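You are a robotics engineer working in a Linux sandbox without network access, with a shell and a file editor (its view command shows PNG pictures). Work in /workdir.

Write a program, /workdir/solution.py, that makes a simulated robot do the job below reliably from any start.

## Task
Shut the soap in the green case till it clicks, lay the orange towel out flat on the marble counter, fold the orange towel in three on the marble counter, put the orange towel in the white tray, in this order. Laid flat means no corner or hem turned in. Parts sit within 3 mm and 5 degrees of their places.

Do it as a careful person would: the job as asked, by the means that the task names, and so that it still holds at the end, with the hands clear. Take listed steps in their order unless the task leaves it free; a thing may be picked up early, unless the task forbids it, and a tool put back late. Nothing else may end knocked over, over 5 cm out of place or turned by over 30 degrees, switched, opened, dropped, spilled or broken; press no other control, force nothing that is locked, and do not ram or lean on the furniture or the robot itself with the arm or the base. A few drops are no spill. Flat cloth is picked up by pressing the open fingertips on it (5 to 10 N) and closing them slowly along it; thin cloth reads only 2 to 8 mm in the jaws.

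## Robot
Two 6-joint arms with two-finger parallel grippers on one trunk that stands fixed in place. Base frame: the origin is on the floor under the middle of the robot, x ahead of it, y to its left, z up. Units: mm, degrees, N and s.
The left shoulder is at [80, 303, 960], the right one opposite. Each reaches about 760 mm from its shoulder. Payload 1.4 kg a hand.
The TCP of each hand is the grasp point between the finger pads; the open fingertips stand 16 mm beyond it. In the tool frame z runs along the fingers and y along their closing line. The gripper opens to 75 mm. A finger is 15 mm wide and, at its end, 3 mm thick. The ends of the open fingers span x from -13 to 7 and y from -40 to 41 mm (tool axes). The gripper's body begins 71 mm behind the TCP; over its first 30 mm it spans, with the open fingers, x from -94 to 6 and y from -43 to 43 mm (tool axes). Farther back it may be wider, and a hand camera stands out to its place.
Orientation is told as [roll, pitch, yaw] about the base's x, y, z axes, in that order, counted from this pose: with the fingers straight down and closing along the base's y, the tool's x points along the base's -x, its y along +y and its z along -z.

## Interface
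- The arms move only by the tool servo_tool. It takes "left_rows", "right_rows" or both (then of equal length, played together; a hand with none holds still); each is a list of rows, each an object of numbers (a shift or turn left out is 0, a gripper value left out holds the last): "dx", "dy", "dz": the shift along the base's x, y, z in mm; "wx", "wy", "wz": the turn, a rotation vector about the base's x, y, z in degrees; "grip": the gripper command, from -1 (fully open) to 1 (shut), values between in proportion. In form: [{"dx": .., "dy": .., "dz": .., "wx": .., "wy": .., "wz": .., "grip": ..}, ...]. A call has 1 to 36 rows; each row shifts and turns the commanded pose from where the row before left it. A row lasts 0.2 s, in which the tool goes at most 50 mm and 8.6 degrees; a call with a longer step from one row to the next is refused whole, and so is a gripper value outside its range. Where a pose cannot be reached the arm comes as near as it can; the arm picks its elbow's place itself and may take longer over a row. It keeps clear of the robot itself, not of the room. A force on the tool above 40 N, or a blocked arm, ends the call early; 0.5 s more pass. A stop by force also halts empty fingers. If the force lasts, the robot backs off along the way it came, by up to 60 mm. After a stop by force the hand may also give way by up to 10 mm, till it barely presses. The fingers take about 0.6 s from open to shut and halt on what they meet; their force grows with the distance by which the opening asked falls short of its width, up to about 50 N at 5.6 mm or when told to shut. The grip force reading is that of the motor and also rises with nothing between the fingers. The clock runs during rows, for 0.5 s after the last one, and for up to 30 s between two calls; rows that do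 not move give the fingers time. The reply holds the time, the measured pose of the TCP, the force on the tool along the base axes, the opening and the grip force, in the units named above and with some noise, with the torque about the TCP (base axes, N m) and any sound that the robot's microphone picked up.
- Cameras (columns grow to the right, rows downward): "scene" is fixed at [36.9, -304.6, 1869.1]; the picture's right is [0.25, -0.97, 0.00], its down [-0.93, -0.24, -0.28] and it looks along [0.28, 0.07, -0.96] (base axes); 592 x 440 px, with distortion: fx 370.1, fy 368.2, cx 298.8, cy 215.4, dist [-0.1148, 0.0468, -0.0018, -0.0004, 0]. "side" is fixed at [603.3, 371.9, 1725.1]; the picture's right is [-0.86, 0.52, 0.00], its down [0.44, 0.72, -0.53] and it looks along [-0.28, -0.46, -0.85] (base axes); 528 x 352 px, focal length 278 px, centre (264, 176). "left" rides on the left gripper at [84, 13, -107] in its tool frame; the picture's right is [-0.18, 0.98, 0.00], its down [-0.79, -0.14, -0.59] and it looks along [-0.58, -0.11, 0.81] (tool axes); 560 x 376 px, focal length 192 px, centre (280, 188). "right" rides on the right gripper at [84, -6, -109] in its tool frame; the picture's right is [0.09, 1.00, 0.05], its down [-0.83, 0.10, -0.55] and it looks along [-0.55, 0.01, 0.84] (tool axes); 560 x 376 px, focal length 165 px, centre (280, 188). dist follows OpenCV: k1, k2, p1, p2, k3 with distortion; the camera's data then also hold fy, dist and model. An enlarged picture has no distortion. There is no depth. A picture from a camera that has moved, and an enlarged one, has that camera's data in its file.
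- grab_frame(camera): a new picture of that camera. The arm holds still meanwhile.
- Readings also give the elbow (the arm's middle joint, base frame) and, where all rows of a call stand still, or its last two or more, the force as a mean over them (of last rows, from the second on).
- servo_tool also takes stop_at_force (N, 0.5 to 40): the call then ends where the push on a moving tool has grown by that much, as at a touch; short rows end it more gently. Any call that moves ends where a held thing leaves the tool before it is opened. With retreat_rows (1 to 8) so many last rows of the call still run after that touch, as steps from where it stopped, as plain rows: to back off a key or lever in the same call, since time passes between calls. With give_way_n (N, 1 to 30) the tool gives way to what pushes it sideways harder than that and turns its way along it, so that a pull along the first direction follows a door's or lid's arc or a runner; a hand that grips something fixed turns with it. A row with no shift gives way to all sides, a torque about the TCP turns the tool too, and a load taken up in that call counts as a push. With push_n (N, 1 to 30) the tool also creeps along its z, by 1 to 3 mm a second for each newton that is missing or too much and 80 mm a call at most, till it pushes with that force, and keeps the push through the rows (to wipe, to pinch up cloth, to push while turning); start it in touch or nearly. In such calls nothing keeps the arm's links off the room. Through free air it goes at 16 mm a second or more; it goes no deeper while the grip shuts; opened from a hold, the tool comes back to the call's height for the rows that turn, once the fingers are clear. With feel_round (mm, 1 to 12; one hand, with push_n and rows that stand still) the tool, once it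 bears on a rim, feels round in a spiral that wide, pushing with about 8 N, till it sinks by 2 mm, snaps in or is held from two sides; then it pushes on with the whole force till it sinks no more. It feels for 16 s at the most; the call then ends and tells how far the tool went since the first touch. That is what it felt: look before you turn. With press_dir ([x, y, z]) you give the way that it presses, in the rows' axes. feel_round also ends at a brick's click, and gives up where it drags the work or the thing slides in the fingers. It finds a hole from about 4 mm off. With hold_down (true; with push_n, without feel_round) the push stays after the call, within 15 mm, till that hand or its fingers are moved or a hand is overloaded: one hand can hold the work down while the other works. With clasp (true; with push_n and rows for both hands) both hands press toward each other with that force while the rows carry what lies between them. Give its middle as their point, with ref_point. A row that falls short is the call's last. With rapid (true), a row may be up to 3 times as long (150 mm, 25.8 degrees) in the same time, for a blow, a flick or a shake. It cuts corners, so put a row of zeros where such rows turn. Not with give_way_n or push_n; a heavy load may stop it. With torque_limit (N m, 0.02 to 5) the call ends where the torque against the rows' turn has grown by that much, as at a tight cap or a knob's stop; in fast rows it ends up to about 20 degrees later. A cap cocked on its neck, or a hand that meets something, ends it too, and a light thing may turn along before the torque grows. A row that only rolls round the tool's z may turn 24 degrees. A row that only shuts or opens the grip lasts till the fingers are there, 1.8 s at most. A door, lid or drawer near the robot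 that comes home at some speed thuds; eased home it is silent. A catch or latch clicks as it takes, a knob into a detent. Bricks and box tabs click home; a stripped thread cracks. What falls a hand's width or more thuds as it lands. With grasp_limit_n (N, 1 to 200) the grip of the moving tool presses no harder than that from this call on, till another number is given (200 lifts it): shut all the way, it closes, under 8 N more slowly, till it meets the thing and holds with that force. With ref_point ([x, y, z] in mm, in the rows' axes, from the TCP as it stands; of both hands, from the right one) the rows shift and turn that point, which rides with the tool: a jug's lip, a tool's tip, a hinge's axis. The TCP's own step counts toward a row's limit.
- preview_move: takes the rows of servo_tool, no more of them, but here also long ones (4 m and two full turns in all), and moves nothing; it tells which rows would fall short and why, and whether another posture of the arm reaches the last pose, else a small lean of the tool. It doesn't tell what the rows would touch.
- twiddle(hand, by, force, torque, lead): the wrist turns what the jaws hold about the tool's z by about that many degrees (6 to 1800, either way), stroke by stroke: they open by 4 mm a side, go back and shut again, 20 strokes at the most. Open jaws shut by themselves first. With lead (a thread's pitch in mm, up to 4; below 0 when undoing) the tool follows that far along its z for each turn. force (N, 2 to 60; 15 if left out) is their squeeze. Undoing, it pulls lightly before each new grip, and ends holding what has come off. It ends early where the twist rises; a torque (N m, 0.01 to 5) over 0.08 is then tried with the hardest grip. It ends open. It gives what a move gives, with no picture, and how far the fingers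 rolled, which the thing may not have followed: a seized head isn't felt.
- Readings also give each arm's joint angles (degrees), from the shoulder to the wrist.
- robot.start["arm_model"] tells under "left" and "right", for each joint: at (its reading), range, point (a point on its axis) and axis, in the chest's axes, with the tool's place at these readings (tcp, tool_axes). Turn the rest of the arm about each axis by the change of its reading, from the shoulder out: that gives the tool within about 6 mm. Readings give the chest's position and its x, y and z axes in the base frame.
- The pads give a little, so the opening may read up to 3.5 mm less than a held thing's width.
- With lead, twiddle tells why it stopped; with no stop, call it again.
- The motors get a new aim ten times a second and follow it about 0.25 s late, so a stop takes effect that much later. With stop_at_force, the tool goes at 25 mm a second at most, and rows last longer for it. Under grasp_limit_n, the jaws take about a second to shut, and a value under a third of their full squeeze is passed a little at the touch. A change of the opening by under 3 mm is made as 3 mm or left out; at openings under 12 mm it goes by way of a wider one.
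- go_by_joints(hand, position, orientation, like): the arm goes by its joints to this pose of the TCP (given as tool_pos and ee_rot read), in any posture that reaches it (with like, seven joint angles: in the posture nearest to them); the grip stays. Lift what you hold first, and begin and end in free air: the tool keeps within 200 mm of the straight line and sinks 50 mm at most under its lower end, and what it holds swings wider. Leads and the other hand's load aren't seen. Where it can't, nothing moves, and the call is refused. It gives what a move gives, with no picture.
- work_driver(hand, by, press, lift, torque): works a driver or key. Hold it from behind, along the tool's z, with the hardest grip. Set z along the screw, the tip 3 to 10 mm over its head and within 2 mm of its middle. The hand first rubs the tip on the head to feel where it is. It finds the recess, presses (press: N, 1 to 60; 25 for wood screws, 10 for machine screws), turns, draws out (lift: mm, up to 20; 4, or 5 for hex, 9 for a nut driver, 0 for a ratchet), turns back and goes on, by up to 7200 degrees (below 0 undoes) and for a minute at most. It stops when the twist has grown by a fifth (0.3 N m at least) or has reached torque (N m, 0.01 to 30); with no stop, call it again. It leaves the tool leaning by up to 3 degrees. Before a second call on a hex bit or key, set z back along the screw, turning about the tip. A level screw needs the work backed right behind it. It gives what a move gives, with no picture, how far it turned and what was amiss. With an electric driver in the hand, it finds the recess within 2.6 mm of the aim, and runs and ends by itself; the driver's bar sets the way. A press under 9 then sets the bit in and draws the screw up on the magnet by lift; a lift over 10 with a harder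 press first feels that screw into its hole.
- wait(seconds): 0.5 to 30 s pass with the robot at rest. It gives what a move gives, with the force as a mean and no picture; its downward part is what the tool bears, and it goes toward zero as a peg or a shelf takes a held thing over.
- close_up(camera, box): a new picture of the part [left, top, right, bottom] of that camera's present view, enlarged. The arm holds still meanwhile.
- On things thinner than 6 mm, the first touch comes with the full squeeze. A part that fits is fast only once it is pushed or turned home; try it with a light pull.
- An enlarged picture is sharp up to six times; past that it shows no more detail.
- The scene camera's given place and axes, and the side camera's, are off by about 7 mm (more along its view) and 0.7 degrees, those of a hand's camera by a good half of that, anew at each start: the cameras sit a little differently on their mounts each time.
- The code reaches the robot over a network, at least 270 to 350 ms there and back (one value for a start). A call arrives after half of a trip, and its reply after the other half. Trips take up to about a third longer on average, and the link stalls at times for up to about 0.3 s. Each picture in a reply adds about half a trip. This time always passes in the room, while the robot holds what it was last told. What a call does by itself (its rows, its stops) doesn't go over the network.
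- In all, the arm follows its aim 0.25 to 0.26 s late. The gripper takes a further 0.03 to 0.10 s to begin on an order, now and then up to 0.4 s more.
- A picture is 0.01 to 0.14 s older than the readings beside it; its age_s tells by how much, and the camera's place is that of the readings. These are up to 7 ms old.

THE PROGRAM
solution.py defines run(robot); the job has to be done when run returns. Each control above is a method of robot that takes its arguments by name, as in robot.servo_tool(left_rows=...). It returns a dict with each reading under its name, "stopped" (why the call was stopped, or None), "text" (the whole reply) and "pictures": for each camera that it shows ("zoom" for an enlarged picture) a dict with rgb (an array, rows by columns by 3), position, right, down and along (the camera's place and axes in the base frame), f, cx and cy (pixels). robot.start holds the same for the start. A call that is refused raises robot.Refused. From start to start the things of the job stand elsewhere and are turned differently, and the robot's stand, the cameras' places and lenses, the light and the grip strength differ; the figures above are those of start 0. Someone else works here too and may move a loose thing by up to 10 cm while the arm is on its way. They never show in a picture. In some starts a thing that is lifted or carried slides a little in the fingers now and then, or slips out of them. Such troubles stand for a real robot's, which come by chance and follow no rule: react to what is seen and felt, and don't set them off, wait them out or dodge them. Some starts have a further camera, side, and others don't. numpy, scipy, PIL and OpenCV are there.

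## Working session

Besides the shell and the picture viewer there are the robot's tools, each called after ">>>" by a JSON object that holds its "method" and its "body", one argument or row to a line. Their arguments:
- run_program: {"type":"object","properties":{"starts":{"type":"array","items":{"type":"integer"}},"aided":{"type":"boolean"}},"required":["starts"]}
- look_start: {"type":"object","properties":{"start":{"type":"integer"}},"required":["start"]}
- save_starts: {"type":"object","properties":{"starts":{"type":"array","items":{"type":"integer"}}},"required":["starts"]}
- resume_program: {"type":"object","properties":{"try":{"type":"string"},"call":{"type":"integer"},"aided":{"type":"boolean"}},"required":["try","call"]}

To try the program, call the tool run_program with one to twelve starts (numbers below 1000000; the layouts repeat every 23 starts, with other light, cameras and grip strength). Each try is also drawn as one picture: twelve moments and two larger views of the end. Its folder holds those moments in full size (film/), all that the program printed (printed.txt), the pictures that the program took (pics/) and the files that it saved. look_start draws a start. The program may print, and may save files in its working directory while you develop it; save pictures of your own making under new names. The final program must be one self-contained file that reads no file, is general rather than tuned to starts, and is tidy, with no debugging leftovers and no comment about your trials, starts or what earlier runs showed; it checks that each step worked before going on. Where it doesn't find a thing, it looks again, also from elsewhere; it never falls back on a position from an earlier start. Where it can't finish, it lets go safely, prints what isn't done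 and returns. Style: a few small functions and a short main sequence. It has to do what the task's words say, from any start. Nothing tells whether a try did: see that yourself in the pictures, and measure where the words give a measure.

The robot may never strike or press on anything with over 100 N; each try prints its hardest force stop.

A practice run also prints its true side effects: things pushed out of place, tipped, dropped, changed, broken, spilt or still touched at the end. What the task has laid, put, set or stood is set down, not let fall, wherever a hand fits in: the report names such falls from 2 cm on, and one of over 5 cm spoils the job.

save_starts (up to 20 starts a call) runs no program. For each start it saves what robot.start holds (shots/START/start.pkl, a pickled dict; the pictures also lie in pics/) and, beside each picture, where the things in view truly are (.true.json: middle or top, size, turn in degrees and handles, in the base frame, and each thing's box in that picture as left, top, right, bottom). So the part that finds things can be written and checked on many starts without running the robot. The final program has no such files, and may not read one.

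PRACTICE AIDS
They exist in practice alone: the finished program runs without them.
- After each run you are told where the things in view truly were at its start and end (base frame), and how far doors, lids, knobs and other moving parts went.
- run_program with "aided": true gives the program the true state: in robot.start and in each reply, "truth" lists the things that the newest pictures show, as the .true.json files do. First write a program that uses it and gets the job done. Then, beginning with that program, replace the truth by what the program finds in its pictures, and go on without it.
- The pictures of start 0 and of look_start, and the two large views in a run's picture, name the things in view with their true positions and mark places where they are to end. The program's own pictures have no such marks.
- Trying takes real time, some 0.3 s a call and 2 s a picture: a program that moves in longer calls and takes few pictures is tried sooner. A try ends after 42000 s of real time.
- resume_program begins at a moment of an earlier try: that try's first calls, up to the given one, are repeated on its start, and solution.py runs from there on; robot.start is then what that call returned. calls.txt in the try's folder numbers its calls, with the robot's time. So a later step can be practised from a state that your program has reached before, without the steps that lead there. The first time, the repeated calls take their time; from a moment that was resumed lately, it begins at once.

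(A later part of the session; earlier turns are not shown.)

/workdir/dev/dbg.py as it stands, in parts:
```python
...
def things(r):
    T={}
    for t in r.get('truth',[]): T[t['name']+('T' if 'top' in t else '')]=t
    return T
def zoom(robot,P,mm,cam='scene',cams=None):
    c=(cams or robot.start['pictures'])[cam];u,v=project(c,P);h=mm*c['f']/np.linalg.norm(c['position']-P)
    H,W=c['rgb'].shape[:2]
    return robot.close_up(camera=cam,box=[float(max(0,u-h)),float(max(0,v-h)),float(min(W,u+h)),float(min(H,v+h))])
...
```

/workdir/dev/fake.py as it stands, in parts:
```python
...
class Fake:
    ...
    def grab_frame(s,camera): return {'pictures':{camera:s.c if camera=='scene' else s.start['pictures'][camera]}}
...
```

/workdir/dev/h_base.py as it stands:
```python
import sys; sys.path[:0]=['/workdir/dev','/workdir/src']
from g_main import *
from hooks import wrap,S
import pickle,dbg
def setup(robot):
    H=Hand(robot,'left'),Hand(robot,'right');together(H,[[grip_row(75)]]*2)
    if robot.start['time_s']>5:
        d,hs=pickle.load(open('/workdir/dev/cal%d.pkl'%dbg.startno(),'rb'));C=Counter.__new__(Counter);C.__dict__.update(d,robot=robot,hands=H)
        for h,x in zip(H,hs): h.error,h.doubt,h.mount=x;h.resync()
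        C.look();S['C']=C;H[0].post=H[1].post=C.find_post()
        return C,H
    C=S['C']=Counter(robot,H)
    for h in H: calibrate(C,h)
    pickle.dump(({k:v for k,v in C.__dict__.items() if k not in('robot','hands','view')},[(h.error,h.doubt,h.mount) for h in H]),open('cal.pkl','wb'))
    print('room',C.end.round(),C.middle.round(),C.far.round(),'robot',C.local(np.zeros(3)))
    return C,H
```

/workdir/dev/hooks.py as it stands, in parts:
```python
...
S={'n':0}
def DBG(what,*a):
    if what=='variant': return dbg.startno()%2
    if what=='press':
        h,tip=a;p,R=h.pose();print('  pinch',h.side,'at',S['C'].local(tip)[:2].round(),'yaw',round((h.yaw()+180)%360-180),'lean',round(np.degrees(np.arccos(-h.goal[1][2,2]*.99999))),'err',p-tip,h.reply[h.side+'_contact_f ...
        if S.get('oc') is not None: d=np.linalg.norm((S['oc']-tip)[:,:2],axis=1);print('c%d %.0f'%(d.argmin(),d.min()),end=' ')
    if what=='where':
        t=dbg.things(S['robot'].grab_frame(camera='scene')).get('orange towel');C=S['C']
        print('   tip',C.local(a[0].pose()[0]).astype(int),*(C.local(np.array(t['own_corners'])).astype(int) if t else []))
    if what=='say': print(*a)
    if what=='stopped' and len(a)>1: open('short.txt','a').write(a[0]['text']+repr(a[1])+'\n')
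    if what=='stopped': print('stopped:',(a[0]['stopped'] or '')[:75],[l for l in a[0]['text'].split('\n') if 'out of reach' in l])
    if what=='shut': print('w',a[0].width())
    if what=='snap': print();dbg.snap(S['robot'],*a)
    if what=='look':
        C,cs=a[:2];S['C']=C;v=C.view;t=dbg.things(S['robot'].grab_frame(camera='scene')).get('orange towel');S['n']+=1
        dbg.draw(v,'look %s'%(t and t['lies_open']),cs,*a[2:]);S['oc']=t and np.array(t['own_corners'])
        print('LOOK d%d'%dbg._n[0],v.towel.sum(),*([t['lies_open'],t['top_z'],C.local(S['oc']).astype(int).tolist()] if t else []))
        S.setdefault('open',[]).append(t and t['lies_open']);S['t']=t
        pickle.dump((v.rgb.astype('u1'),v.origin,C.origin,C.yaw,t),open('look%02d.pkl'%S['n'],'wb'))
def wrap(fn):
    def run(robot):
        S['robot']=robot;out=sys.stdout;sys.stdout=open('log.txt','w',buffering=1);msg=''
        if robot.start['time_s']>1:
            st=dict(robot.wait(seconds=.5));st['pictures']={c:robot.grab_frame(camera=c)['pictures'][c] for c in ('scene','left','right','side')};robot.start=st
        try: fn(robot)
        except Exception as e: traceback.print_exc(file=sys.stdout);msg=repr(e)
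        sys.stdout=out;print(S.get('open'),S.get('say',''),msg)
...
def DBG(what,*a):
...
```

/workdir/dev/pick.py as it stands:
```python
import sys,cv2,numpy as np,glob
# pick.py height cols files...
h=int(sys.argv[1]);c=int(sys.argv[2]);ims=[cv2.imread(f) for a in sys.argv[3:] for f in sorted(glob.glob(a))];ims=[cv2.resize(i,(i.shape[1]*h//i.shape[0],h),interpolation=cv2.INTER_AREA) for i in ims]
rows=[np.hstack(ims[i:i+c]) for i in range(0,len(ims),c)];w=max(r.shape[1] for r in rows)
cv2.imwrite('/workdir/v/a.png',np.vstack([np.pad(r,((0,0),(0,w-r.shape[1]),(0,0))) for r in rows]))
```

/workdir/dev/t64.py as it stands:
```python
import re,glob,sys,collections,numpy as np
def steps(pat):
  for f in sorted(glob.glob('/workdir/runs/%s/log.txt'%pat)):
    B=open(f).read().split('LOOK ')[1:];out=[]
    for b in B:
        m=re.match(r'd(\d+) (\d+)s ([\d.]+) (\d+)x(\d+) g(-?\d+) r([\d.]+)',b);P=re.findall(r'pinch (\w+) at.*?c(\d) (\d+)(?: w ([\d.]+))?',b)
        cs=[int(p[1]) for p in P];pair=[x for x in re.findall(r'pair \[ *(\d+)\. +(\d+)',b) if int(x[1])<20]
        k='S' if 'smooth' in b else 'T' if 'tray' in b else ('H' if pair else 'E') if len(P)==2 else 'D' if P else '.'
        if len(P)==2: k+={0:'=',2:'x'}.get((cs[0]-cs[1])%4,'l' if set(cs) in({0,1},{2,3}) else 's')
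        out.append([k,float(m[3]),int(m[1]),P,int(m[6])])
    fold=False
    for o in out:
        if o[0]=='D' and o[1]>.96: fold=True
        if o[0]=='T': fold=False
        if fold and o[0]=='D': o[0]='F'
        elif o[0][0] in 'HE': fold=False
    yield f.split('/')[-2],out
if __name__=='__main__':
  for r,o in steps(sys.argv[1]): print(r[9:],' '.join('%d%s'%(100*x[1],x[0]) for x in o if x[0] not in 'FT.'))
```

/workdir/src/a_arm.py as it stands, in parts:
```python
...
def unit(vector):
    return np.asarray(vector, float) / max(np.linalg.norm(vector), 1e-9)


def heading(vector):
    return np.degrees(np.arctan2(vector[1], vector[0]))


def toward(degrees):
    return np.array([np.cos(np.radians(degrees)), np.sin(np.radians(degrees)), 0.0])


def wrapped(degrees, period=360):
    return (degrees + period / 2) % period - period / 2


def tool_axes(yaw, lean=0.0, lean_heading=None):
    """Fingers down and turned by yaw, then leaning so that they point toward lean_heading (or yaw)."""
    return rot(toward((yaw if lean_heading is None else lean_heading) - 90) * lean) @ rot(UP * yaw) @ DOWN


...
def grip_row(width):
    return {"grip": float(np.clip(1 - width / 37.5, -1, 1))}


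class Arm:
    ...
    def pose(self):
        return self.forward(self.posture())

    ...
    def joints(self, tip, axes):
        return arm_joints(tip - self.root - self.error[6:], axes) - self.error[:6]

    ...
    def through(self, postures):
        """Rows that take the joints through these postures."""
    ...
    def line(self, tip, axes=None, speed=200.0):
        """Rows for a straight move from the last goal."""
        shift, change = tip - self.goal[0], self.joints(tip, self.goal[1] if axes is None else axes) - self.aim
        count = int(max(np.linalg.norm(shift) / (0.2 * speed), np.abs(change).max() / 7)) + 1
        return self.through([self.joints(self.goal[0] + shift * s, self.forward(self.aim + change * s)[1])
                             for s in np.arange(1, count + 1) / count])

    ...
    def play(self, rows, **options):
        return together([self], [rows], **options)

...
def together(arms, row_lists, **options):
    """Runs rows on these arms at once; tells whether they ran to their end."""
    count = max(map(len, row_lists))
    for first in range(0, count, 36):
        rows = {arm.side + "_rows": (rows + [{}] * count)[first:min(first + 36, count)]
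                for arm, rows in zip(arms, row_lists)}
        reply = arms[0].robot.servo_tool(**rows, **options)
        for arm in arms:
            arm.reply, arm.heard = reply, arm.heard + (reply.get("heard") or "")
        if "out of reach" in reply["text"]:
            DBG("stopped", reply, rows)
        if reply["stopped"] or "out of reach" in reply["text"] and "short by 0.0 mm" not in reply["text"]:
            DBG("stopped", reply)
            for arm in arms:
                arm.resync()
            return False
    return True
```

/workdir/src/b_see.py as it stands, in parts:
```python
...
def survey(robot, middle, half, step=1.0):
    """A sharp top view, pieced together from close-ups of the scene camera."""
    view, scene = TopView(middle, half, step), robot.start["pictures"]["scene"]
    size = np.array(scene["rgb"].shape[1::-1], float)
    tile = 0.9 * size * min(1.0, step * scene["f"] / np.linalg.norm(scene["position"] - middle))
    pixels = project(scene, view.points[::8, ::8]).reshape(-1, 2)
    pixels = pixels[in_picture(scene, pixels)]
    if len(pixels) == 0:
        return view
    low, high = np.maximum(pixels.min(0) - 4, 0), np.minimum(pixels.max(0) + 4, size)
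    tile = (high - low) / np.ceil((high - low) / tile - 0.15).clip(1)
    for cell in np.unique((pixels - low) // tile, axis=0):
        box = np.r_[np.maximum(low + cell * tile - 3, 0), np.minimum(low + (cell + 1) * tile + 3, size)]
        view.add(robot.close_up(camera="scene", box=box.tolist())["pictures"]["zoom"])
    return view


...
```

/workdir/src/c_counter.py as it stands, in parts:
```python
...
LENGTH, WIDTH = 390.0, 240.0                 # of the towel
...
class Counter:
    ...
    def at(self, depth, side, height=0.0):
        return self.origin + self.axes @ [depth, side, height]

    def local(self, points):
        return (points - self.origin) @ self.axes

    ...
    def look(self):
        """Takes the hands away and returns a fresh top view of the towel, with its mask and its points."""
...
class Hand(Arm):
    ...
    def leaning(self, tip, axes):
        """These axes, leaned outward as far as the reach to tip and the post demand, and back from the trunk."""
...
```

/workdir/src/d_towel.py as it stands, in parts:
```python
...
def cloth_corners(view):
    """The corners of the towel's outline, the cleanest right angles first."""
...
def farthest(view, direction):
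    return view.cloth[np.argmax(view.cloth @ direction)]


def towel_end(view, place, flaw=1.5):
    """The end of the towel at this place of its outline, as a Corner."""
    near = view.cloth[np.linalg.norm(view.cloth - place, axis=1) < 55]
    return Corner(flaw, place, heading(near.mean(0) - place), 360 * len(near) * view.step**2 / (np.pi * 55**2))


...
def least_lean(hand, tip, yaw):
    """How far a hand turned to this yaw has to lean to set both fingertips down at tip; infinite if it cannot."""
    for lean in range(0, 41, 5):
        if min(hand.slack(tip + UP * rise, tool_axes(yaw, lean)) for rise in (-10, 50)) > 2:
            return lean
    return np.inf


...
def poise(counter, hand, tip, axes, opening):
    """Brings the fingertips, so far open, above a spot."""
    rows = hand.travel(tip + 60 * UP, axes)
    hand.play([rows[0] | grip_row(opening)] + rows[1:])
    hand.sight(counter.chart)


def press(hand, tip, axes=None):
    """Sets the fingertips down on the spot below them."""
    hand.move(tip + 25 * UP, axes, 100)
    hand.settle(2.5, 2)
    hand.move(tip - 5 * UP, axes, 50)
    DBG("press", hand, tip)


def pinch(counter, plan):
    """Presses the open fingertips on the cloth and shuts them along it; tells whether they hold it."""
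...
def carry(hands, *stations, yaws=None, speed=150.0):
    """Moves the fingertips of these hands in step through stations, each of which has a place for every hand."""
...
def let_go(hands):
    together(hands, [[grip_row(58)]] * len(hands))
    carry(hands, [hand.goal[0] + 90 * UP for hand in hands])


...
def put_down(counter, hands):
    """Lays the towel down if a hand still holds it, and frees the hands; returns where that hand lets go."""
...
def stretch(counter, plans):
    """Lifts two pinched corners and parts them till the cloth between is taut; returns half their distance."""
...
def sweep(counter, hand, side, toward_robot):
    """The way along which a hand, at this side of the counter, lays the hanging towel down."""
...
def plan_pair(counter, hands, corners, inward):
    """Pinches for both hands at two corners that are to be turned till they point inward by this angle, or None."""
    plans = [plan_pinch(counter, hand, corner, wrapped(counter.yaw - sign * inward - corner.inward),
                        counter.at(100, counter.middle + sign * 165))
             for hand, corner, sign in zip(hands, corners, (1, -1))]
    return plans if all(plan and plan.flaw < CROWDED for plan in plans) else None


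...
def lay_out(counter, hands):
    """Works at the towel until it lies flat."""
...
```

```bash
cd /workdir && awk '$2>485 && $2<535' runs/059_start117/calls.txt | tr '\n' ';' | sed 's/servo_tool/m/g;s/close_up/z/g;s/grab_frame/G/g;s/ s / /g'; sed -n 72,78p runs/059_start117/log.txt; ls runs/059_start117/pics/000*png; grep room runs/059_start117/log.txt
cp -r src src_bak5
cat > dev/x_fold.py <<'E'
from h_base import *
import d_towel,e_fold
def snap(C,tag,P,mm=150,cams=('scene',)):
    for cam in cams:
        if cam in C.robot.start['pictures']:
            r=dbg.zoom(C.robot,P,mm,cam);im=r['pictures']['zoom']['rgb'].copy();cv2.putText(im,tag,(5,25),0,.9,(0,0,255),2);S['k']=S.get('k',0)+1;cv2.imwrite('s%02d.png'%S['k'],im[...,::-1])
def where(C,hs,tag=''):
    t=dbg.things(C.robot.grab_frame(camera='scene')).get('orange towel')
    print('  ',tag,*[C.local(h.pose()[0]).astype(int) for h in hs],'|',*(C.local(np.array(t['own_corners'])).astype(int) if t else []))
def second(C,turn=-90,bare=LENGTH/3+17,height=35):
    view=C.view;way,away=toward(C.yaw+turn),toward(C.yaw)
    near, far = farthest(view, way - away), farthest(view, way + away)
    way, away = toward(heading(far - near) + turn), unit(far - near)
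    loose = towel_end(view, farthest(view, -way))
    return loose.place + 42 * toward(loose.inward), far - (bare + 42) * way - 26 * away + height * UP
def over(counter, hands, spot, goal,arc=.65,steps=1,past=0,out=0):
    way, radius = toward(heading(goal - spot)), np.linalg.norm(goal - spot) / 2
    options = [(least_lean(hand, spot - 22 * way, yaw) + abs(skew) + np.linalg.norm(goal - hand.root) / 10, hand, yaw)
               for hand, skew in product(hands, (0, -15, 15, -30, 30))
               for yaw in [counter.yaw + wrapped(heading(way) + 90 - counter.yaw, 180) + skew]]
    flaw, hand, yaw = min(options, key=lambda option: option[0]);print('spot',counter.local(spot),'goal',counter.local(goal))
    axes, shares = tool_axes(yaw, least_lean(hand, spot - 22 * way, yaw)), np.arange(1, 21) / 20
    poise(counter, hand, spot - 22 * way, axes, 46)
    press(hand, spot - 22 * way)
    rows = hand.line(hand.goal[0] + 22 * way, speed=20)
    hand.play([row | grip_row(width) for row, width in zip(rows, np.linspace(40, 0, len(rows)))] + [grip_row(0)])
    DBG("shut", hand)
    tips = [spot + share * (goal - spot) + arc * radius * np.sin(np.pi * share) * UP for share in shares]
    postures = [hand.joints(tip, hand.leaning(tip, rot(np.cross(UP, way) * 55 * share) @ axes))
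                for tip, share in zip(tips, shares)]
    mid=counter.at(120,counter.local((spot+goal)/2)[1])
    for part in np.array_split(postures,steps):
        if steps>1: where(counter,[hand]);snap(counter,'',mid)
        hand.play(hand.through(part))
    if steps>1: where(counter,[hand]);snap(counter,'',mid)
    hand.play([grip_row(36)] + hand.line(hand.goal[0] + 40 * way + 40 * UP, speed=100))
    carry([hand], [hand.goal[0] + 50 * UP])
def spread2(counter, plans, toward_robot):
    hands = [plan.hand for plan in plans]
    lifted = all(pinch(counter, plan) for plan in plans) and carry(hands, [hand.goal[0] + 100 * UP for hand in hands])
    half = lifted and stretch(counter, plans)
    if half:
        where(counter,hands,'taut');snap(counter,'taut',counter.at(100,counter.middle,120),260,('side',))
        sides = min(counter.middle, counter.end - 65 - half) + np.array([half, -half])
        stations = list(zip(*[sweep(counter, hand, side, toward_robot) for hand, side in zip(hands, sides)]))
        if toward_robot and S.get('way'): stations=[[counter.at(counter.far+d,s,h) for s in sides] for d,h in S['way']]
        carry(hands, *stations[:2]);where(counter,hands,'start');snap(counter,'start',counter.at(200,counter.middle,120),260,('side',))
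        if carry(hands, *stations[2:], speed=200):
            carry(hands, [tip - 18 * UP for tip in stations[-1]], speed=60)
            let_go(hands)
            return stations[-1]
    return put_down(counter, hands)
def near_sweep(C,H):
    cs=[c for c in cloth_corners(C.view)];pair=[min(cs,key=lambda c:C.local(c.place)@[1,-s,0]) for s in(1,-1)]
    p=plan_pair(C,H,pair,45)
    if p: spread2(C,p,True)
    C.look();DBG('look',C)
E
cat > solution.py <<'E'
import sys; sys.path[:0]=['/workdir/dev','/workdir/src']
from x_fold import *
@wrap
def run(robot):
    C,H=setup(robot)
    if robot.start['time_s']>5:
        DBG('look',C);over(C,H,*second(C),steps=5);C.look();DBG('look',C)
    else:
        d_towel.spread=spread2;S['tries']=8;lay_out(C,H)
        for k in range(2): near_sweep(C,H)
E
grep -n "side" dev/hooks.py | grep pictures
```

```text
281 486.4 m;282 491.9 m;283 492.2 G;284 492.8 z;285 493.3 z;286 493.8 z;287 494.4 z;288 495.1 G;289 501.1 m;290 501.4 G;291 503.0 m;292 504.2 m;293 505.6 m;294 507.1 m;295 509.5 m;296 514.3 m;297 516.4 m;298 518.9 m;299 523.4 m;300 523.8 G;301 524.4 z;302 525.0 z;303 525.6 z;304 526.2 z;305 526.8 G;306 532.6 m;307 532.9 G;308 534.5 m;LOOK d29 491s 1.02 244x391 g2 r0.04 1.0 [[258, 30, 11], [253, -366, 11], [10, -362, 11], [16, 30, 13]]
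ns   pinch right at [23.  7.] yaw -2 lean 0 err [1.5 1.6 2.4] 6.6 c3 24 w 4.1

LOOK d30 523s 0.77 238x302 g29 r0.30 0.76 [[147, -10, 11], [251, -365, 11], [6, -354, 11], [0, -200, 41]]
  pinch right at [130. -41.] yaw 38 lean 0 err [1.4 2.7 2.2] 4.9 c0 35 w 7.8

LOOK d31 554s 0.70 247x264 g7 r0.20 0.69 [[267, -194, 41], [251, -365, 11], [6, -354, 11], [61, -71, 11]]
runs/059_start117/pics/000_left.png
runs/059_start117/pics/000_right.png
runs/059_start117/pics/000_scene.png
runs/059_start117/pics/000_side.png
room 59.0 -171.0 245.0 robot [-265.6   30.8 -765. ]
27:            st=dict(robot.wait(seconds=.5));st['pictures']={c:robot.grab_frame(camera=c)['pictures'][c] for c in ('scene','left','right','side')};robot.start=st
```

>>> {"method": "resume_program", "body": {
  "try": "059_start117",
  "call": 299,
  "aided": true
}}

```text
start 117: the program ran to its end; ended at 577 s after 46 calls; force stops 0; side effects: none; picture: runs/075_start117/film.png
truly, at the start (base frame, mm): green soap case middle [414.0, 127.0, 788.0], turned -20.0 degrees; small soap cake middle [335.0, 134.0, 790.0], turned -12.0 degrees; soap case lid middle [503.0, 113.0, 789.0], turned -7.0 degrees; orange towel middle [457.0, -404.0, 791.0], its own corners [[417.0, -313.0, 776.0], [537.0, -400.0, 775.0], [619.0, -412.0, 780.0], [336.0, -489.0, 776.0]], 36% lying open; marble counter top [422.0, 164.0, 773.0], turned -87.0 degrees; white tray top [423.0, 351.0, 777.0], turned 3.0 degrees; white tray middle [423.0, 351.0, 785.0], turned 3.0 degrees; tablet counting tray middle [589.0, -208.0, 778.0], turned -80.0 degrees; medicine cup middle [599.0, -357.0, 793.0], turned 3.0 degrees; blue face flannel middle [573.0, 562.0, 778.0], its own corners [[548.0, 472.0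, 776.0], [549.0, 473.0, 781.0], [526.0, 639.0, 781.0], [522.0, 639.0, 776.0]], 56% lying open; soap board middle [432.0, 116.0, 776.0], turned -11.0 degrees; comb middle [629.0, 379.0, 775.0], turned -89.0 degrees; medicine cup middle [669.0, -353.0, 793.0], turned 3.0 degrees; wednesday lid middle [708.0, -191.0, 796.0], turned to -0.0 degrees (shut 0.0, open 115.0); thursday lid middle [710.0, -219.0, 796.0], turned to -0.0 degrees (shut 0.0, open 115.0); tuesday lid middle [707.0, -163.0, 796.0], turned to -0.0 degrees (shut 0.0, open 115.0)
truly, at the end (base frame, mm): green soap case middle [418.0, 142.0, 788.0], turned -21.0 degrees; soap case lid middle [418.0, 142.0, 801.0], turned -21.0 degrees; orange towel middle [414.0, -217.0, 778.0], its own corners [[546.0, -211.0, 792.0], [540.0, -366.0, 776.0], [293.0, -369.0, 776.0], [304.0, -246.0, 782.0]], 69% lying open; marble counter top [422.0, 164.0, 773.0], turned -87.0 degrees; white tray top [423.0, 351.0, 777.0], turned 3.0 degrees; white tray middle [423.0, 351.0, 785.0], turned 3.0 degrees; grey face flannel middle [458.0, -620.0, 778.0], its own corners [[563.0, -653.0, 776.0], [562.0, -652.0, 781.0], [365.0, -673.0, 781.0], [365.0, -677.0, 776.0]], 55% lying open
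truly, parts that move: wednesday lid turns from 0 (shut) to 115 (open) degrees: -0 at the start, -0 to -0 on the way, -0 at the end; thursday lid turns from 0 (shut) to 115 (open) degrees: -0 at the start, -0 to -0 on the way, -0 at the end; tuesday lid turns from 0 (shut) to 115 (open) degrees: -0 at the start, -0 to -0 on the way, -0 at the end; top hearing drawer slides from 0 (shut) to 380 (open) mm: 0 at the start, 0 to 0 on the way, 0 at the end; crusher lever turns from 0 (shut) to 80 (open) degrees: 80 at the start, 80 to 80 on the way, 80 at the end; sunday lid turns from 0 (shut) to 115 (open) degrees: -0 at the start, -0 to -0 on the way, -0 at the end; monday lid turns from 0 (shut) to 115 (open) degrees: -0 at the start, -0 to -0 on the way, -0 at the end; top tablet drawer slides from 0 (shut) to 380 (open) mm: 0 at the start, 0 to 0 on the way, 0 at the end
[0.77, 0.69]
```

>>> {"method": "run_program", "body": {
  "starts": [127],
  "aided": true
}}

```text
start 127: the program ran to its end; ended at 509 s after 247 calls; force stops 0; side effects: none; picture: runs/076_start127/film.png
truly, at the start (base frame, mm): green soap case middle [542.0, 220.0, 782.0], turned 22.0 degrees; small soap cake middle [449.0, 156.0, 784.0], turned 138.0 degrees; soap case lid middle [628.0, 237.0, 783.0], turned -10.0 degrees; orange towel middle [581.0, -333.0, 786.0], its own corners [[558.0, -238.0, 770.0], [661.0, -345.0, 770.0], [733.0, -380.0, 775.0], [454.0, -392.0, 771.0]], 33% lying open; marble counter top [543.0, 238.0, 767.0], turned -84.0 degrees; white tray top [544.0, 419.0, 771.0], turned 7.0 degrees; white tray middle [544.0, 419.0, 780.0], turned 7.0 degrees; soap board middle [552.0, 231.0, 770.0], turned 11.0 degrees
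truly, at the end (base frame, mm): green soap case middle [542.0, 220.0, 782.0], turned 22.0 degrees; small soap cake middle [449.0, 156.0, 784.0], turned 138.0 degrees; soap case lid middle [628.0, 237.0, 783.0], turned -10.0 degrees; orange towel middle [524.0, -39.0, 781.0], its own corners [[535.0, -186.0, 770.0], [449.0, -65.0, 795.0], [456.0, 125.0, 822.0], [541.0, -211.0, 770.0]], 39% lying open; marble counter top [543.0, 238.0, 767.0], turned -84.0 degrees; white tray top [544.0, 419.0, 771.0], turned 7.0 degrees; soap board middle [552.0, 231.0, 770.0], turned 11.0 degrees; tablet crusher middle [770.0, 140.0, 800.0], turned -22.0 degrees; crusher lever middle [797.0, 209.0, 911.0], turned to 80.0 degrees (shut 0.0, open 80.0); tablet counting tray middle [726.0, -115.0, 772.0], turned -84.0 degrees; tablet middle [710.0, -162.0, 774.0], turned 6.0 degrees; white tray middle [544.0, 419.0, 780.0], turned 7.0 degrees; sunday lid middle [835.0, -20.0, 791.0], turned to -0.0 degrees (shut 0.0, open 115.0); tablet middle [750.0, -158.0, 774.0], turned 6.0 degrees; monday lid middle [838.0, -48.0, 791.0], turned to -0.0 degrees (shut 0.0, open 115.0); tuesday lid middle [841.0, -75.0, 791.0], turned to -0.0 degrees (shut 0.0, open 115.0)
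truly, parts that move: top hearing drawer slides from 0 (shut) to 380 (open) mm: 0 at the start, 0 to 0 on the way, 0 at the end; crusher lever turns from 0 (shut) to 80 (open) degrees: 80 at the start, 80 to 80 on the way, 80 at the end; sunday lid turns from 0 (shut) to 115 (open) degrees: -0 at the start, -0 to -0 on the way, -0 at the end; monday lid turns from 0 (shut) to 115 (open) degrees: -0 at the start, -0 to -0 on the way, -0 at the end; wednesday lid turns from 0 (shut) to 115 (open) degrees: -0 at the start, -0 to -0 on the way, -0 at the end; tuesday lid turns from 0 (shut) to 115 (open) degrees: -0 at the start, -0 to -0 on the way, -0 at the end; thursday lid turns from 0 (shut) to 115 (open) degrees: -0 at the start, -0 to -0 on the way, -0 at the end; water thermometer power button slides from 0 (shut) to 3 (open) mm: -0 at the start, -0 to -0 on the way, -0 at the end
[0.34, 0.58, 0.62, 0.48, 0.44, 0.52, 0.63, 0.89]  Failed('the towel does not lie flat')
```

```bash
cd /workdir; cat runs/075_start117/log.txt; grep -v "^  |" runs/076_start127/log.txt | cut -c1-170 | grep . ; ls -l --time-style=full-iso runs/075_start117/{solution.py,log.txt} runs/076_start127/{solution.py,log.txt} | cut -c40-; python dev/pick.py 400 3 'runs/075_start117/s0*.png'
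```

```text
LOOK d1 528s 0.77 238x302 g29 r0.30 0.76 [[147, -10, 11], [251, -365, 11], [6, -354, 11], [0, -200, 41]]
spot [142.6 -59.4   0. ] goal [ 223.8 -177.5   35. ]
  pinch right at [130. -41.] yaw 38 lean 0 err [-1.  -1.3  1.8] 4.6 c0 35 w 3.8
    [140 -56   2] | [168 -40  11] [ 252 -364   11] [   6 -354   11] [  -3 -190   42]
    [159 -85  35] | [189 -70  47] [ 252 -365   11] [   6 -354   11] [ -10 -166   37]
    [ 176 -107   57] | [205 -95  69] [ 252 -365   11] [   6 -354   11] [  -6 -135   25]
    [ 190 -134   64] | [ 216 -121   78] [ 252 -365   11] [   6 -354   11] [   1 -117   25]
    [ 206 -158   56] | [ 233 -146   74] [ 252 -365   11] [   6 -354   11] [  23 -108   26]
    [ 222 -179   36] | [ 244 -169   56] [ 252 -365   11] [   6 -354   11] [  43 -110   28]

LOOK d2 573s 0.69 247x260 g3 r0.15 0.69 [[267, -210, 27], [252, -365, 11], [6, -354, 11], [24, -232, 17]]
mount [-2.8  1.  -1.3] touch 2.8 -0.09
mount [-0.5 -1.9  1.3] touch 2.3 -0.09
room 163.0 -67.0 255.0 robot [-408.2   48.1 -765. ]
LOOK d1 46s 0.34 217x155 g28 r0.67 0.33 [[125, -239, 5], [218, -355, 5], [286, -397, 10], [8, -383, 6]]
ns   pinch right at [  42. -376.] yaw 19 lean 0 err [-0.8  0.2  2.8] 5.0 c3 35 w 5.4
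LOOK d2 94s 0.58 142x378 g31 r0.30 0.56 [[15, 9, 5], [160, -301, 11], [55, -139, 5], [99, 143, 5]]
  pair [341.  77.]
  pinch left at [112. 108.] yaw 87 lean 0 err [ 1.8 -1.   3.6] 4.2 c3 37 w 4.5
  pinch right at [ 144. -275.] yaw 113 lean 0 err [-0.  -0.2  3.7] 5.9 c1 32 w 4.2
   taut [ 99 151 276] [  97 -281  275] | [103  37 121] [  91 -303  290] [  79 -155  109] [105 178 288]
   start [-36  92 169] [ -36 -338  168] | [-13 -21  12] [ -35 -359  186] [ -41 -216    3] [-28 116 182]
LOOK d3 156s 0.62 168x381 g40 r0.11 0.61 [[74, -14, 5], [258, -342, 13], [47, -222, 6], [235, 117, 17]]
  pinch right at [  83. -216.] yaw 20 lean 0 err [0.1 0.4 4.6] 6.0 c2 36 w 4.5
LOOK d4 198s 0.48 155x317 g54 r0.46 0.47 [[154, -275, 5], [76, -96, 36], [102, 140, 25], [63, -217, 13]]
  pinch left at [114. 106.] yaw -73 lean 5 err [-0.4 -1.2  0.7] 6.7 c2 37 w 8.1
  pinch right at [ 141. -246.] yaw 116 lean 0 err [-0.2  1.5  3.1] 7.2 c0 33 w 4.5
   taut [100 145 277] [  99 -278  275] | [  93 -305  296] [ 65 -42 219] [ 87 177 303] [  88 -141  120]
   start [-38  91 166] [ -36 -328  167] | [ -33 -354  190] [-70 -98 110] [-38 118 201] [ -29 -195    8]
LOOK d5 276s 0.44 136x351 g35 r0.37 0.44 [[230, -353, 26], [149, -105, 11], [254, 112, 11], [69, -205, 5]]
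  pinch right at [ 106. -202.] yaw 12 lean 5 err [-0.1 -0.7  2.3] 4.8 c3 36 w 5.1
LOOK d6 326s 0.52 155x339 g46 r0.43 0.51 [[36, -87, 5], [115, -302, 11], [114, -237, 32], [106, 139, 19]]
  pinch left at [111. 103.] yaw 86 lean 0 err [-0.1  1.1  0.1] 5.4 c3 37 w 8.4
  pinch right at [ 110. -272.] yaw -77 lean 0 err [-1.3  1.3  2.8] 6.4 c1 31 w 5.4
   taut [101 152 275] [  97 -283  271] | [ 84  24 139] [  89 -312  290] [ 108 -163  103] [106 181 282]
   start [-35  93 167] [ -42 -340  165] | [-51 -30  30] [ -43 -368  184] [ -32 -222   -6] [-27 121 177]
LOOK d7 395s 0.63 170x375 g46 r0.09 0.61 [[74, -38, 5], [250, -358, 11], [51, -224, 7], [242, 106, 12]]
  pair [366.  17.]
  pair [379.  36.]
  pinch left at [112. -43.] yaw -16 lean 25 err [ 3.9 -4.5  5.5] 5.6 c0 37 w 6.3
ns   pinch right at [ 240. -331.] yaw -32 lean 40 err [ 6.6 -0.1  8.3] 4.1 c1 30 w 5.1
   taut [100  95 278] [  97 -227  276] | [ 73 113 288] [  89 -239  299] [  91 -234   81] [116 144  95]
   start [247  91 217] [ 249 -226  215] | [221 112 216] [ 233 -238  232] [ 258 -229   14] [263 134  38]
LOOK d8 466s 0.89 231x360 g41 r0.33 0.86 [[10, 131, 7], [-23, -199, 9], [212, -259, 5], [201, 121, 5]]
ns   pinch right at [ 195. -232.] yaw -12 lean 25 err [ 5.1 -0.2  6.6] 5.4 c2 33 w 6.3
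Traceback (most recent call last):
  File "/workdir/dev/hooks.py", line 28, in run
    try: fn(robot)
         ~~^^^^^^^
  File "solution.py", line 9, in run
    d_towel.spread=spread2;S['tries']=8;lay_out(C,H)
                                        ~~~~~~~^^^^^
  File "/workdir/src/d_towel.py", line 360, in lay_out
    raise Failed("the towel does not lie flat")
a_arm.Failed: the towel does not lie flat
5 00:51:54.590966042 +0000 runs/075_start117/log.txt
5 00:31:55.810559359 +0000 runs/075_start117/solution.py
5 01:13:37.223013653 +0000 runs/076_start127/log.txt
5 00:53:12.716542729 +0000 runs/076_start127/solution.py
```

View /workdir/v/a.png

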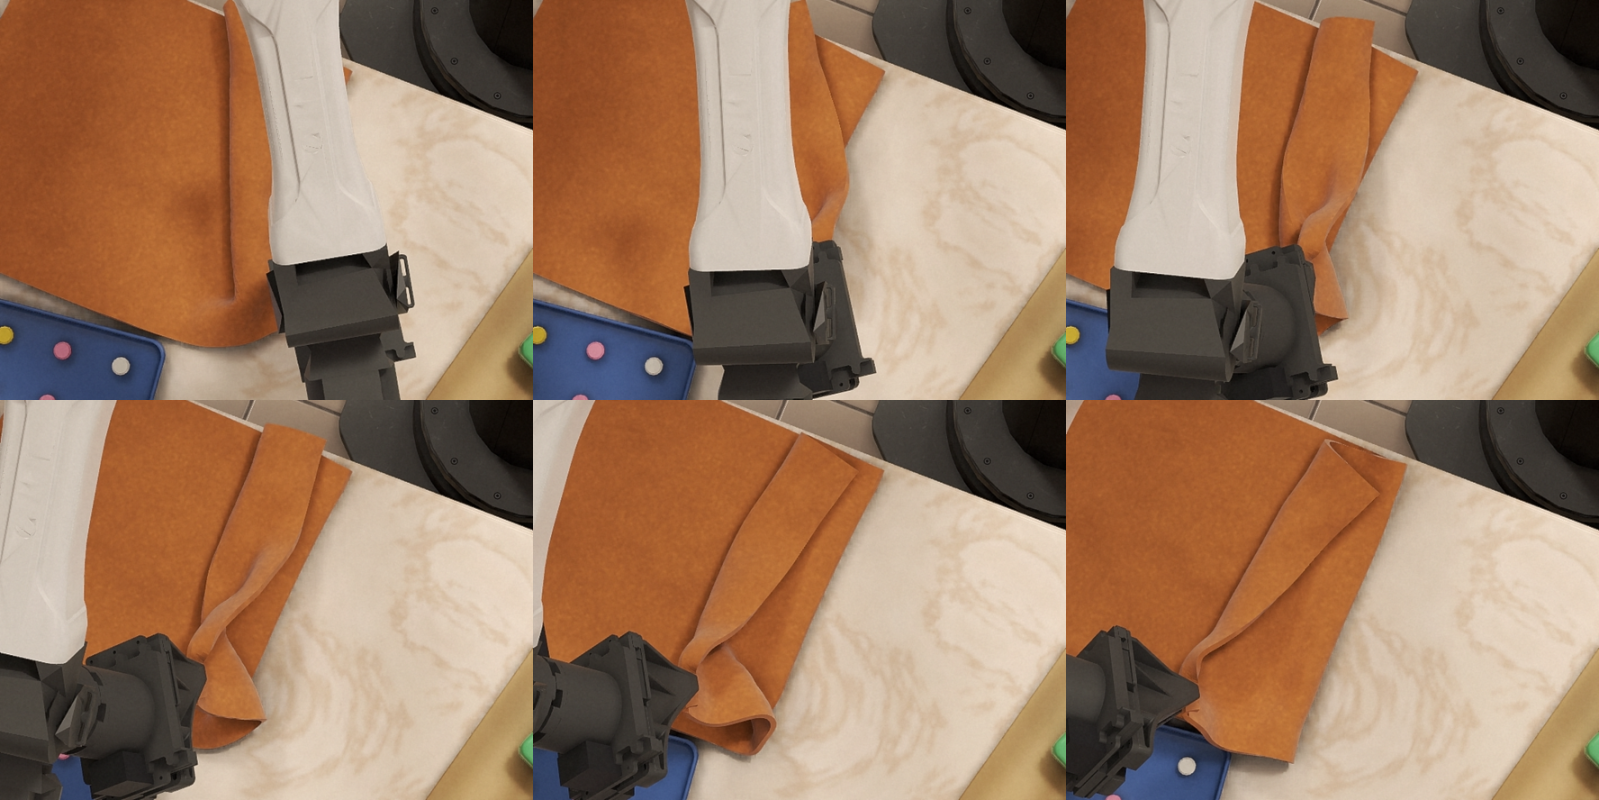

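```bash
cd /workdir && sed -i 's|tips = \[spot + share \* (goal - spot) + arc|tips = [spot + np.sin(np.pi*share/2)**2 * (goal - spot) + arc|; s|if steps>1: where(counter,\[hand\]);snap(counter,.., *mid)|if steps>1: where(counter,[hand]);S.get("snap") and snap(counter,"",mid)|' dev/x_fold.py && grep -n "tips = \|steps>1" dev/x_fold.py
cat > dev/mk.sh <<'E'
#!/bin/bash
cat > /workdir/solution.py <<F
import sys; sys.path[:0]=['/workdir/dev','/workdir/src']
from x_fold import *
@wrap
def run(robot):
    C,H=setup(robot)
    $1
F
E
dev/mk.sh "S['snap']=1;over(C,H,*second(C),arc=1.0,steps=5);C.look();DBG('look',C)"
```

```text
28:    tips = [spot + np.sin(np.pi*share/2)**2 * (goal - spot) + arc * radius * np.sin(np.pi * share) * UP for share in shares]
33:        if steps>1: where(counter,[hand]);S.get("snap") and snap(counter,"",mid)
35:    if steps>1: where(counter,[hand]);S.get("snap") and snap(counter,"",mid)
```

>>> {"method": "resume_program", "body": {
  "try": "059_start117",
  "call": 299,
  "aided": true
}}

```text
start 117: the program ran to its end; ended at 576 s after 45 calls; force stops 0; side effects: none; picture: runs/077_start117/film.png
truly, at the start (base frame, mm): green soap case middle [414.0, 127.0, 788.0], turned -20.0 degrees; small soap cake middle [335.0, 134.0, 790.0], turned -12.0 degrees; soap case lid middle [503.0, 113.0, 789.0], turned -7.0 degrees; orange towel middle [457.0, -404.0, 791.0], its own corners [[417.0, -313.0, 776.0], [537.0, -400.0, 775.0], [619.0, -412.0, 780.0], [336.0, -489.0, 776.0]], 36% lying open; marble counter top [422.0, 164.0, 773.0], turned -87.0 degrees; white tray top [423.0, 351.0, 777.0], turned 3.0 degrees; white tray middle [423.0, 351.0, 785.0], turned 3.0 degrees; tablet counting tray middle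 [589.0, -208.0, 778.0], turned -80.0 degrees; medicine cup middle [599.0, -357.0, 793.0], turned 3.0 degrees; blue face flannel middle [573.0, 562.0, 778.0], its own corners [[548.0, 472.0, 776.0], [549.0, 473.0, 781.0], [526.0, 639.0, 781.0], [522.0, 639.0, 776.0]], 56% lying open; soap board middle [432.0, 116.0, 776.0], turned -11.0 degrees; comb middle [629.0, 379.0, 775.0], turned -89.0 degrees; medicine cup middle [669.0, -353.0, 793.0], turned 3.0 degrees; wednesday lid middle [708.0, -191.0, 796.0], turned to -0.0 degrees (shut 0.0, open 115.0); thursday lid middle [710.0, -219.0, 796.0], turned to -0.0 degrees (shut 0.0, open 115.0); tuesday lid middle [707.0, -163.0, 796.0], turned to -0.0 degrees (shut 0.0, open 115.0)
truly, at the end (base frame, mm): green soap case middle [418.0, 142.0, 788.0], turned -21.0 degrees; soap case lid middle [418.0, 142.0, 801.0], turned -21.0 degrees; orange towel middle [416.0, -215.0, 778.0], its own corners [[552.0, -194.0, 796.0], [540.0, -365.0, 776.0], [293.0, -369.0, 776.0], [320.0, -248.0, 781.0]], 69% lying open; marble counter top [422.0, 164.0, 773.0], turned -87.0 degrees; white tray top [423.0, 351.0, 777.0], turned 3.0 degrees; white tray middle [423.0, 351.0, 785.0], turned 3.0 degrees; grey face flannel middle [458.0, -620.0, 778.0], its own corners [[563.0, -653.0, 776.0], [562.0, -652.0, 781.0], [365.0, -673.0, 781.0], [365.0, -677.0, 776.0]], 55% lying open
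truly, parts that move: wednesday lid turns from 0 (shut) to 115 (open) degrees: -0 at the start, -0 to -0 on the way, -0 at the end; thursday lid turns from 0 (shut) to 115 (open) degrees: -0 at the start, -0 to -0 on the way, -0 at the end; tuesday lid turns from 0 (shut) to 115 (open) degrees: -0 at the start, -0 to -0 on the way, -0 at the end; crusher lever turns from 0 (shut) to 80 (open) degrees: 80 at the start, 80 to 80 on the way, 80 at the end; sunday lid turns from 0 (shut) to 115 (open) degrees: -0 at the start, -0 to -0 on the way, -0 at the end; monday lid turns from 0 (shut) to 115 (open) degrees: -0 at the start, -0 to -0 on the way, -0 at the end; friday lid turns from 0 (shut) to 115 (open) degrees: -0 at the start, -0 to -0 on the way, -0 at the end
[0.7]
```

```bash
cd /workdir; cat runs/077_start117/log.txt; python dev/pick.py 300 4 'runs/077_start117/s0*.png' 'runs/077_start117/d0*.png' runs/076_start127/s08.png
```

```text
spot [142.6 -59.4   0. ] goal [ 223.8 -177.5   35. ]
  pinch right at [130. -41.] yaw 38 lean 0 err [-2.6 -3.1  2. ] 4.9 w 5.5
    [138 -57   2] | [166 -37  11] [ 252 -364   11] [   6 -354   11] [  -3 -190   42]
    [148 -72  44] | [177 -54  51] [ 252 -364   11] [   6 -354   11] [  -7 -175   41]
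    [ 165 -102   70] | [194 -84  78] [ 252 -364   11] [   6 -354   11] [  -7 -143   29]
    [ 191 -139   92] | [ 218 -120  105] [ 252 -364   11] [   6 -354   11] [  13 -117   26]
    [ 211 -169   75] | [ 237 -151   92] [ 252 -364   11] [   6 -354   11] [  39 -234   16]
    [ 219 -178   34] | [ 244 -160   55] [ 252 -364   11] [   6 -354   11] [  39 -234   16]

LOOK d1 572s 0.70 249x262 g7 r0.17 0.69 [[274, -194, 31], [252, -364, 11], [6, -354, 11], [39, -234, 16]]
```

View /workdir/v/a.png

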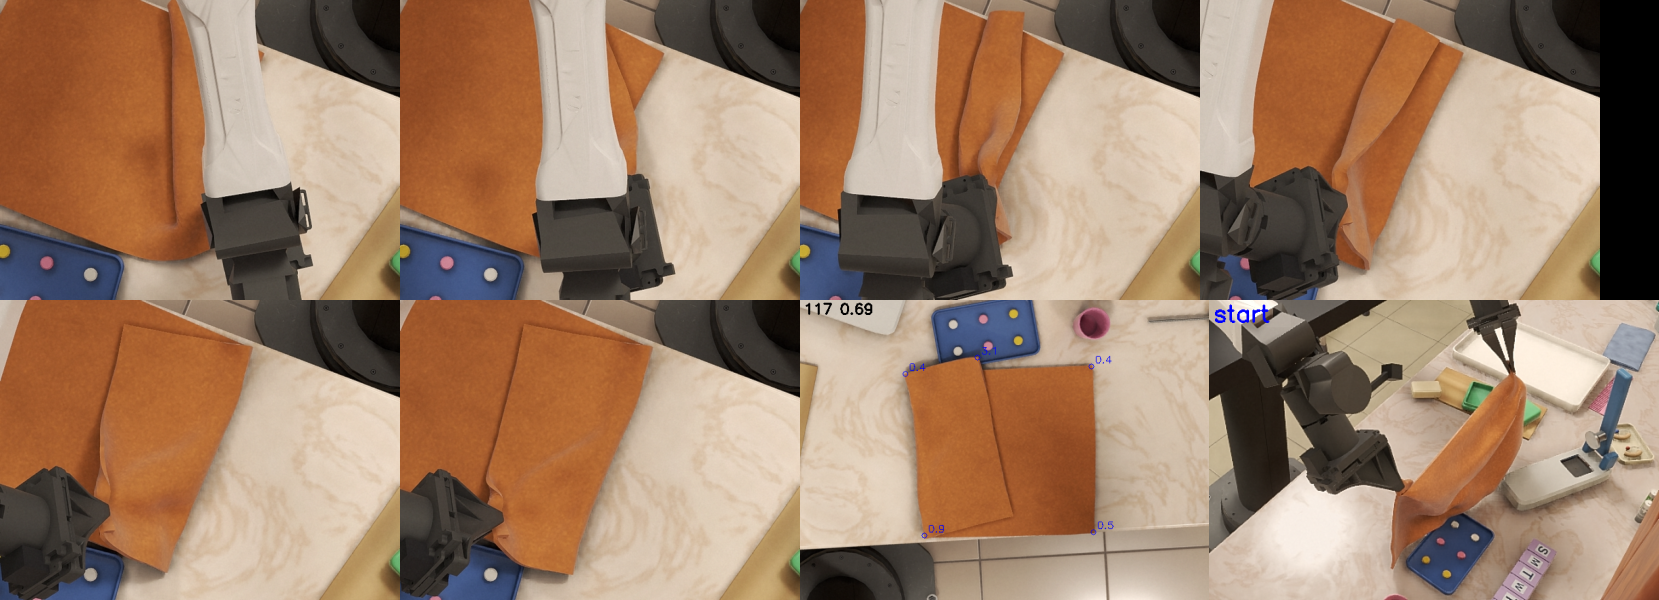

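```bash
cd /workdir && sed -i 's|rot(np.cross(UP, way) \* 55 \* share) @ axes))|rot(np.cross(UP, way) * 55 * share) @ rot(UP*past*np.sin(np.pi*share)) @ axes))|' dev/x_fold.py
dev/mk.sh "s,g=second(C);over(C,H,s,g+C.axes@[-7,-10,0],arc=1.0,steps=5,past=35);C.look();DBG('look',C)"
cd dev; cat > t84.py <<'E'
import sys,cv2,numpy as np,re,pickle
from t64 import steps
for pat in sys.argv[1:]:
  for r,o in steps(pat):
    B=open(f'/workdir/runs/{r}/log.txt').read().split('LOOK ')[1:]
    for i in [i for i,x in enumerate(o) if x[0]=='F' and x[1]>.95]:
      try: c=[np.array(eval(b.split('\n')[0][b.index('[['):]),float) for b in B[i:i+5]];c[4]
      except: continue
      nl,fl,nr,fr=[np.argmin(c[0]@w) for w in([1,-1,0],[-1,-1,0],[1,1,0],[-1,1,0])]
      u=c[0][nr]+c[0][fr]-c[0][nl]-c[0][fl];u/=np.linalg.norm(u);R=np.array([[-u[1],u[0],0],u]).T
      print(r.replace('_start',':'),'flap1 near',((c[2][nl]-c[0][nl])@R).astype(int),'far',((c[2][fl]-c[0][fl])@R).astype(int),' flap2 near',((c[4][nr]-c[0][nr])@R).astype(int),'far',((c[4][fr]-c[0][fr])@R).astype(int),B[i+2].split()[3:6],B[i+4].split()[3:6])
E
python t84.py '05[349]*' | tr -d "',"
```

```text
053:13 flap1 near [ 16 250] far [ 14 219]  flap2 near [   9 -253] far [   8 -248] [248x259 g5 r0.43] [258x133 g7 r0.11]
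053:3 flap1 near [  3 237] far [  6 217]  flap2 near [  -1 -261] far [  11 -253] [247x267 g6 r0.21] [254x138 g7 r0.11]
053:7 flap1 near [ 13 252] far [ 13 202]  flap2 near [   2 -252] far [   6 -240] [251x266 g9 r0.14] [256x139 g12 r0.20]
054:14 flap1 near [  8 256] far [ 26 224]  flap2 near [  22 -241] far [   9 -249] [248x263 g5 r0.10] [249x136 g6 r0.22]
054:15 flap1 near [ 18 240] far [ 19 217]  flap2 near [  21 -254] far [  32 -245] [252x284 g9 r0.16] [265x146 g10 r0.18]
054:18 flap1 near [ -5 219] far [  0 217]  flap2 near [   0 -268] far [   3 -232] [249x273 g5 r0.33] [253x142 g4 r0.10]
054:3 flap1 near [ -2 237] far [  4 214]  flap2 near [   1 -266] far [   9 -245] [247x269 g4 r0.20] [253x140 g6 r0.16]
054:45 flap1 near [  7 237] far [  9 222]  flap2 near [ -37 -247] far [-150  -92] [244x271 g8 r0.18] [241x152 g23 r0.24]
059:115 flap1 near [ -3 221] far [ -1 230]  flap2 near [  12 -270] far [  21 -257] [246x274 g6 r0.33] [258x135 g8 r0.13]
059:115 flap1 near [ 20 251] far [ 15 205]  flap2 near [   9 -250] far [  12 -238] [250x262 g7 r0.32] [257x135 g6 r0.13]
059:115 flap1 near [  7 233] far [ 16 230]  flap2 near [  20 -255] far [  26 -253] [246x269 g7 r0.36] [257x133 g8 r0.17]
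059:116 flap1 near [ 21 238] far [ 21 181]  flap2 near [  16 -275] far [  13 -251] [243x281 g9 r0.25] [254x137 g13 r0.19]
059:117 flap1 near [ 46 100] far [ 12 223]  flap2 near [   6 -260] far [   5 -238] [247x264 g7 r0.20] [249x137 g10 r0.18]
059:120 flap1 near [ 15 237] far [ 13 225]  flap2 near [  15 -259] far [  20 -245] [254x270 g7 r0.30] [259x136 g8 r0.14]
059:121 flap1 near [-25 214] far [-110   37]  flap2 near [ 111 -336] far [-246 -377] [238x296 g30 r0.48] [222x326 g43 r0.21]
059:121 flap1 near [-16 196] far [-89  37]  flap2 near [  80 -378] far [-127 -157] [240x303 g31 r0.47] [154x290 g43 r0.42]
059:121 flap1 near [  4 239] far [  5 214]  flap2 near [ -17 -262] far [   0 -248] [245x265 g5 r0.31] [251x138 g7 r0.13]
059:123 flap1 near [  9 250] far [  5 235]  flap2 near [   0 -241] far [   5 -249] [248x263 g6 r0.39] [254x133 g6 r0.09]
059:124 flap1 near [  9 233] far [ 15 224]  flap2 near [  15 -263] far [  12 -247] [250x271 g6 r0.28] [256x140 g8 r0.17]
```

>>> {"method": "resume_program", "body": {
  "try": "059_start117",
  "call": 299,
  "aided": true
}}

```text
start 117: the program ran to its end; ended at 570 s after 39 calls; force stops 0; side effects: none; picture: runs/078_start117/film.png
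truly, at the start (base frame, mm): green soap case middle [414.0, 127.0, 788.0], turned -20.0 degrees; small soap cake middle [335.0, 134.0, 790.0], turned -12.0 degrees; soap case lid middle [503.0, 113.0, 789.0], turned -7.0 degrees; orange towel middle [457.0, -404.0, 791.0], its own corners [[417.0, -313.0, 776.0], [537.0, -400.0, 775.0], [619.0, -412.0, 780.0], [336.0, -489.0, 776.0]], 36% lying open; marble counter top [422.0, 164.0, 773.0], turned -87.0 degrees; white tray top [423.0, 351.0, 777.0], turned 3.0 degrees; white tray middle [423.0, 351.0, 785.0], turned 3.0 degrees; tablet counting tray middle [589.0, -208.0, 778.0], turned -80.0 degrees; medicine cup middle [599.0, -357.0, 793.0], turned 3.0 degrees; blue face flannel middle [573.0, 562.0, 778.0], its own corners [[548.0, 472.0, 776.0], [549.0, 473.0, 781.0], [526.0, 639.0, 781.0], [522.0, 639.0, 776.0]], 56% lying open; soap board middle [432.0, 116.0, 776.0], turned -11.0 degrees; comb middle [629.0, 379.0, 775.0], turned -89.0 degrees; medicine cup middle [669.0, -353.0, 793.0], turned 3.0 degrees; wednesday lid middle [708.0, -191.0, 796.0], turned to -0.0 degrees (shut 0.0, open 115.0); thursday lid middle [710.0, -219.0, 796.0], turned to -0.0 degrees (shut 0.0, open 115.0); tuesday lid middle [707.0, -163.0, 796.0], turned to -0.0 degrees (shut 0.0, open 115.0)
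truly, at the end (base frame, mm): green soap case middle [418.0, 142.0, 788.0], turned -21.0 degrees; soap case lid middle [418.0, 142.0, 801.0], turned -21.0 degrees; orange towel middle [415.0, -217.0, 779.0], its own corners [[547.0, -212.0, 797.0], [540.0, -365.0, 776.0], [293.0, -369.0, 776.0], [314.0, -248.0, 781.0]], 68% lying open; marble counter top [422.0, 164.0, 773.0], turned -87.0 degrees; white tray top [423.0, 351.0, 777.0], turned 3.0 degrees; white tray middle [423.0, 351.0, 785.0], turned 3.0 degrees; grey face flannel middle [458.0, -620.0, 778.0], its own corners [[563.0, -653.0, 776.0], [562.0, -652.0, 781.0], [365.0, -673.0, 781.0], [365.0, -677.0, 776.0]], 55% lying open
truly, parts that move: wednesday lid turns from 0 (shut) to 115 (open) degrees: -0 at the start, -0 to -0 on the way, -0 at the end; thursday lid turns from 0 (shut) to 115 (open) degrees: -0 at the start, -0 to -0 on the way, -0 at the end; tuesday lid turns from 0 (shut) to 115 (open) degrees: -0 at the start, -0 to -0 on the way, -0 at the end; crusher lever turns from 0 (shut) to 80 (open) degrees: 80 at the start, 80 to 80 on the way, 80 at the end; sunday lid turns from 0 (shut) to 115 (open) degrees: -0 at the start, -0 to -0 on the way, -0 at the end; monday lid turns from 0 (shut) to 115 (open) degrees: -0 at the start, -0 to -0 on the way, -0 at the end; friday lid turns from 0 (shut) to 115 (open) degrees: -0 at the start, -0 to -0 on the way, -0 at the end
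[0.69]
```

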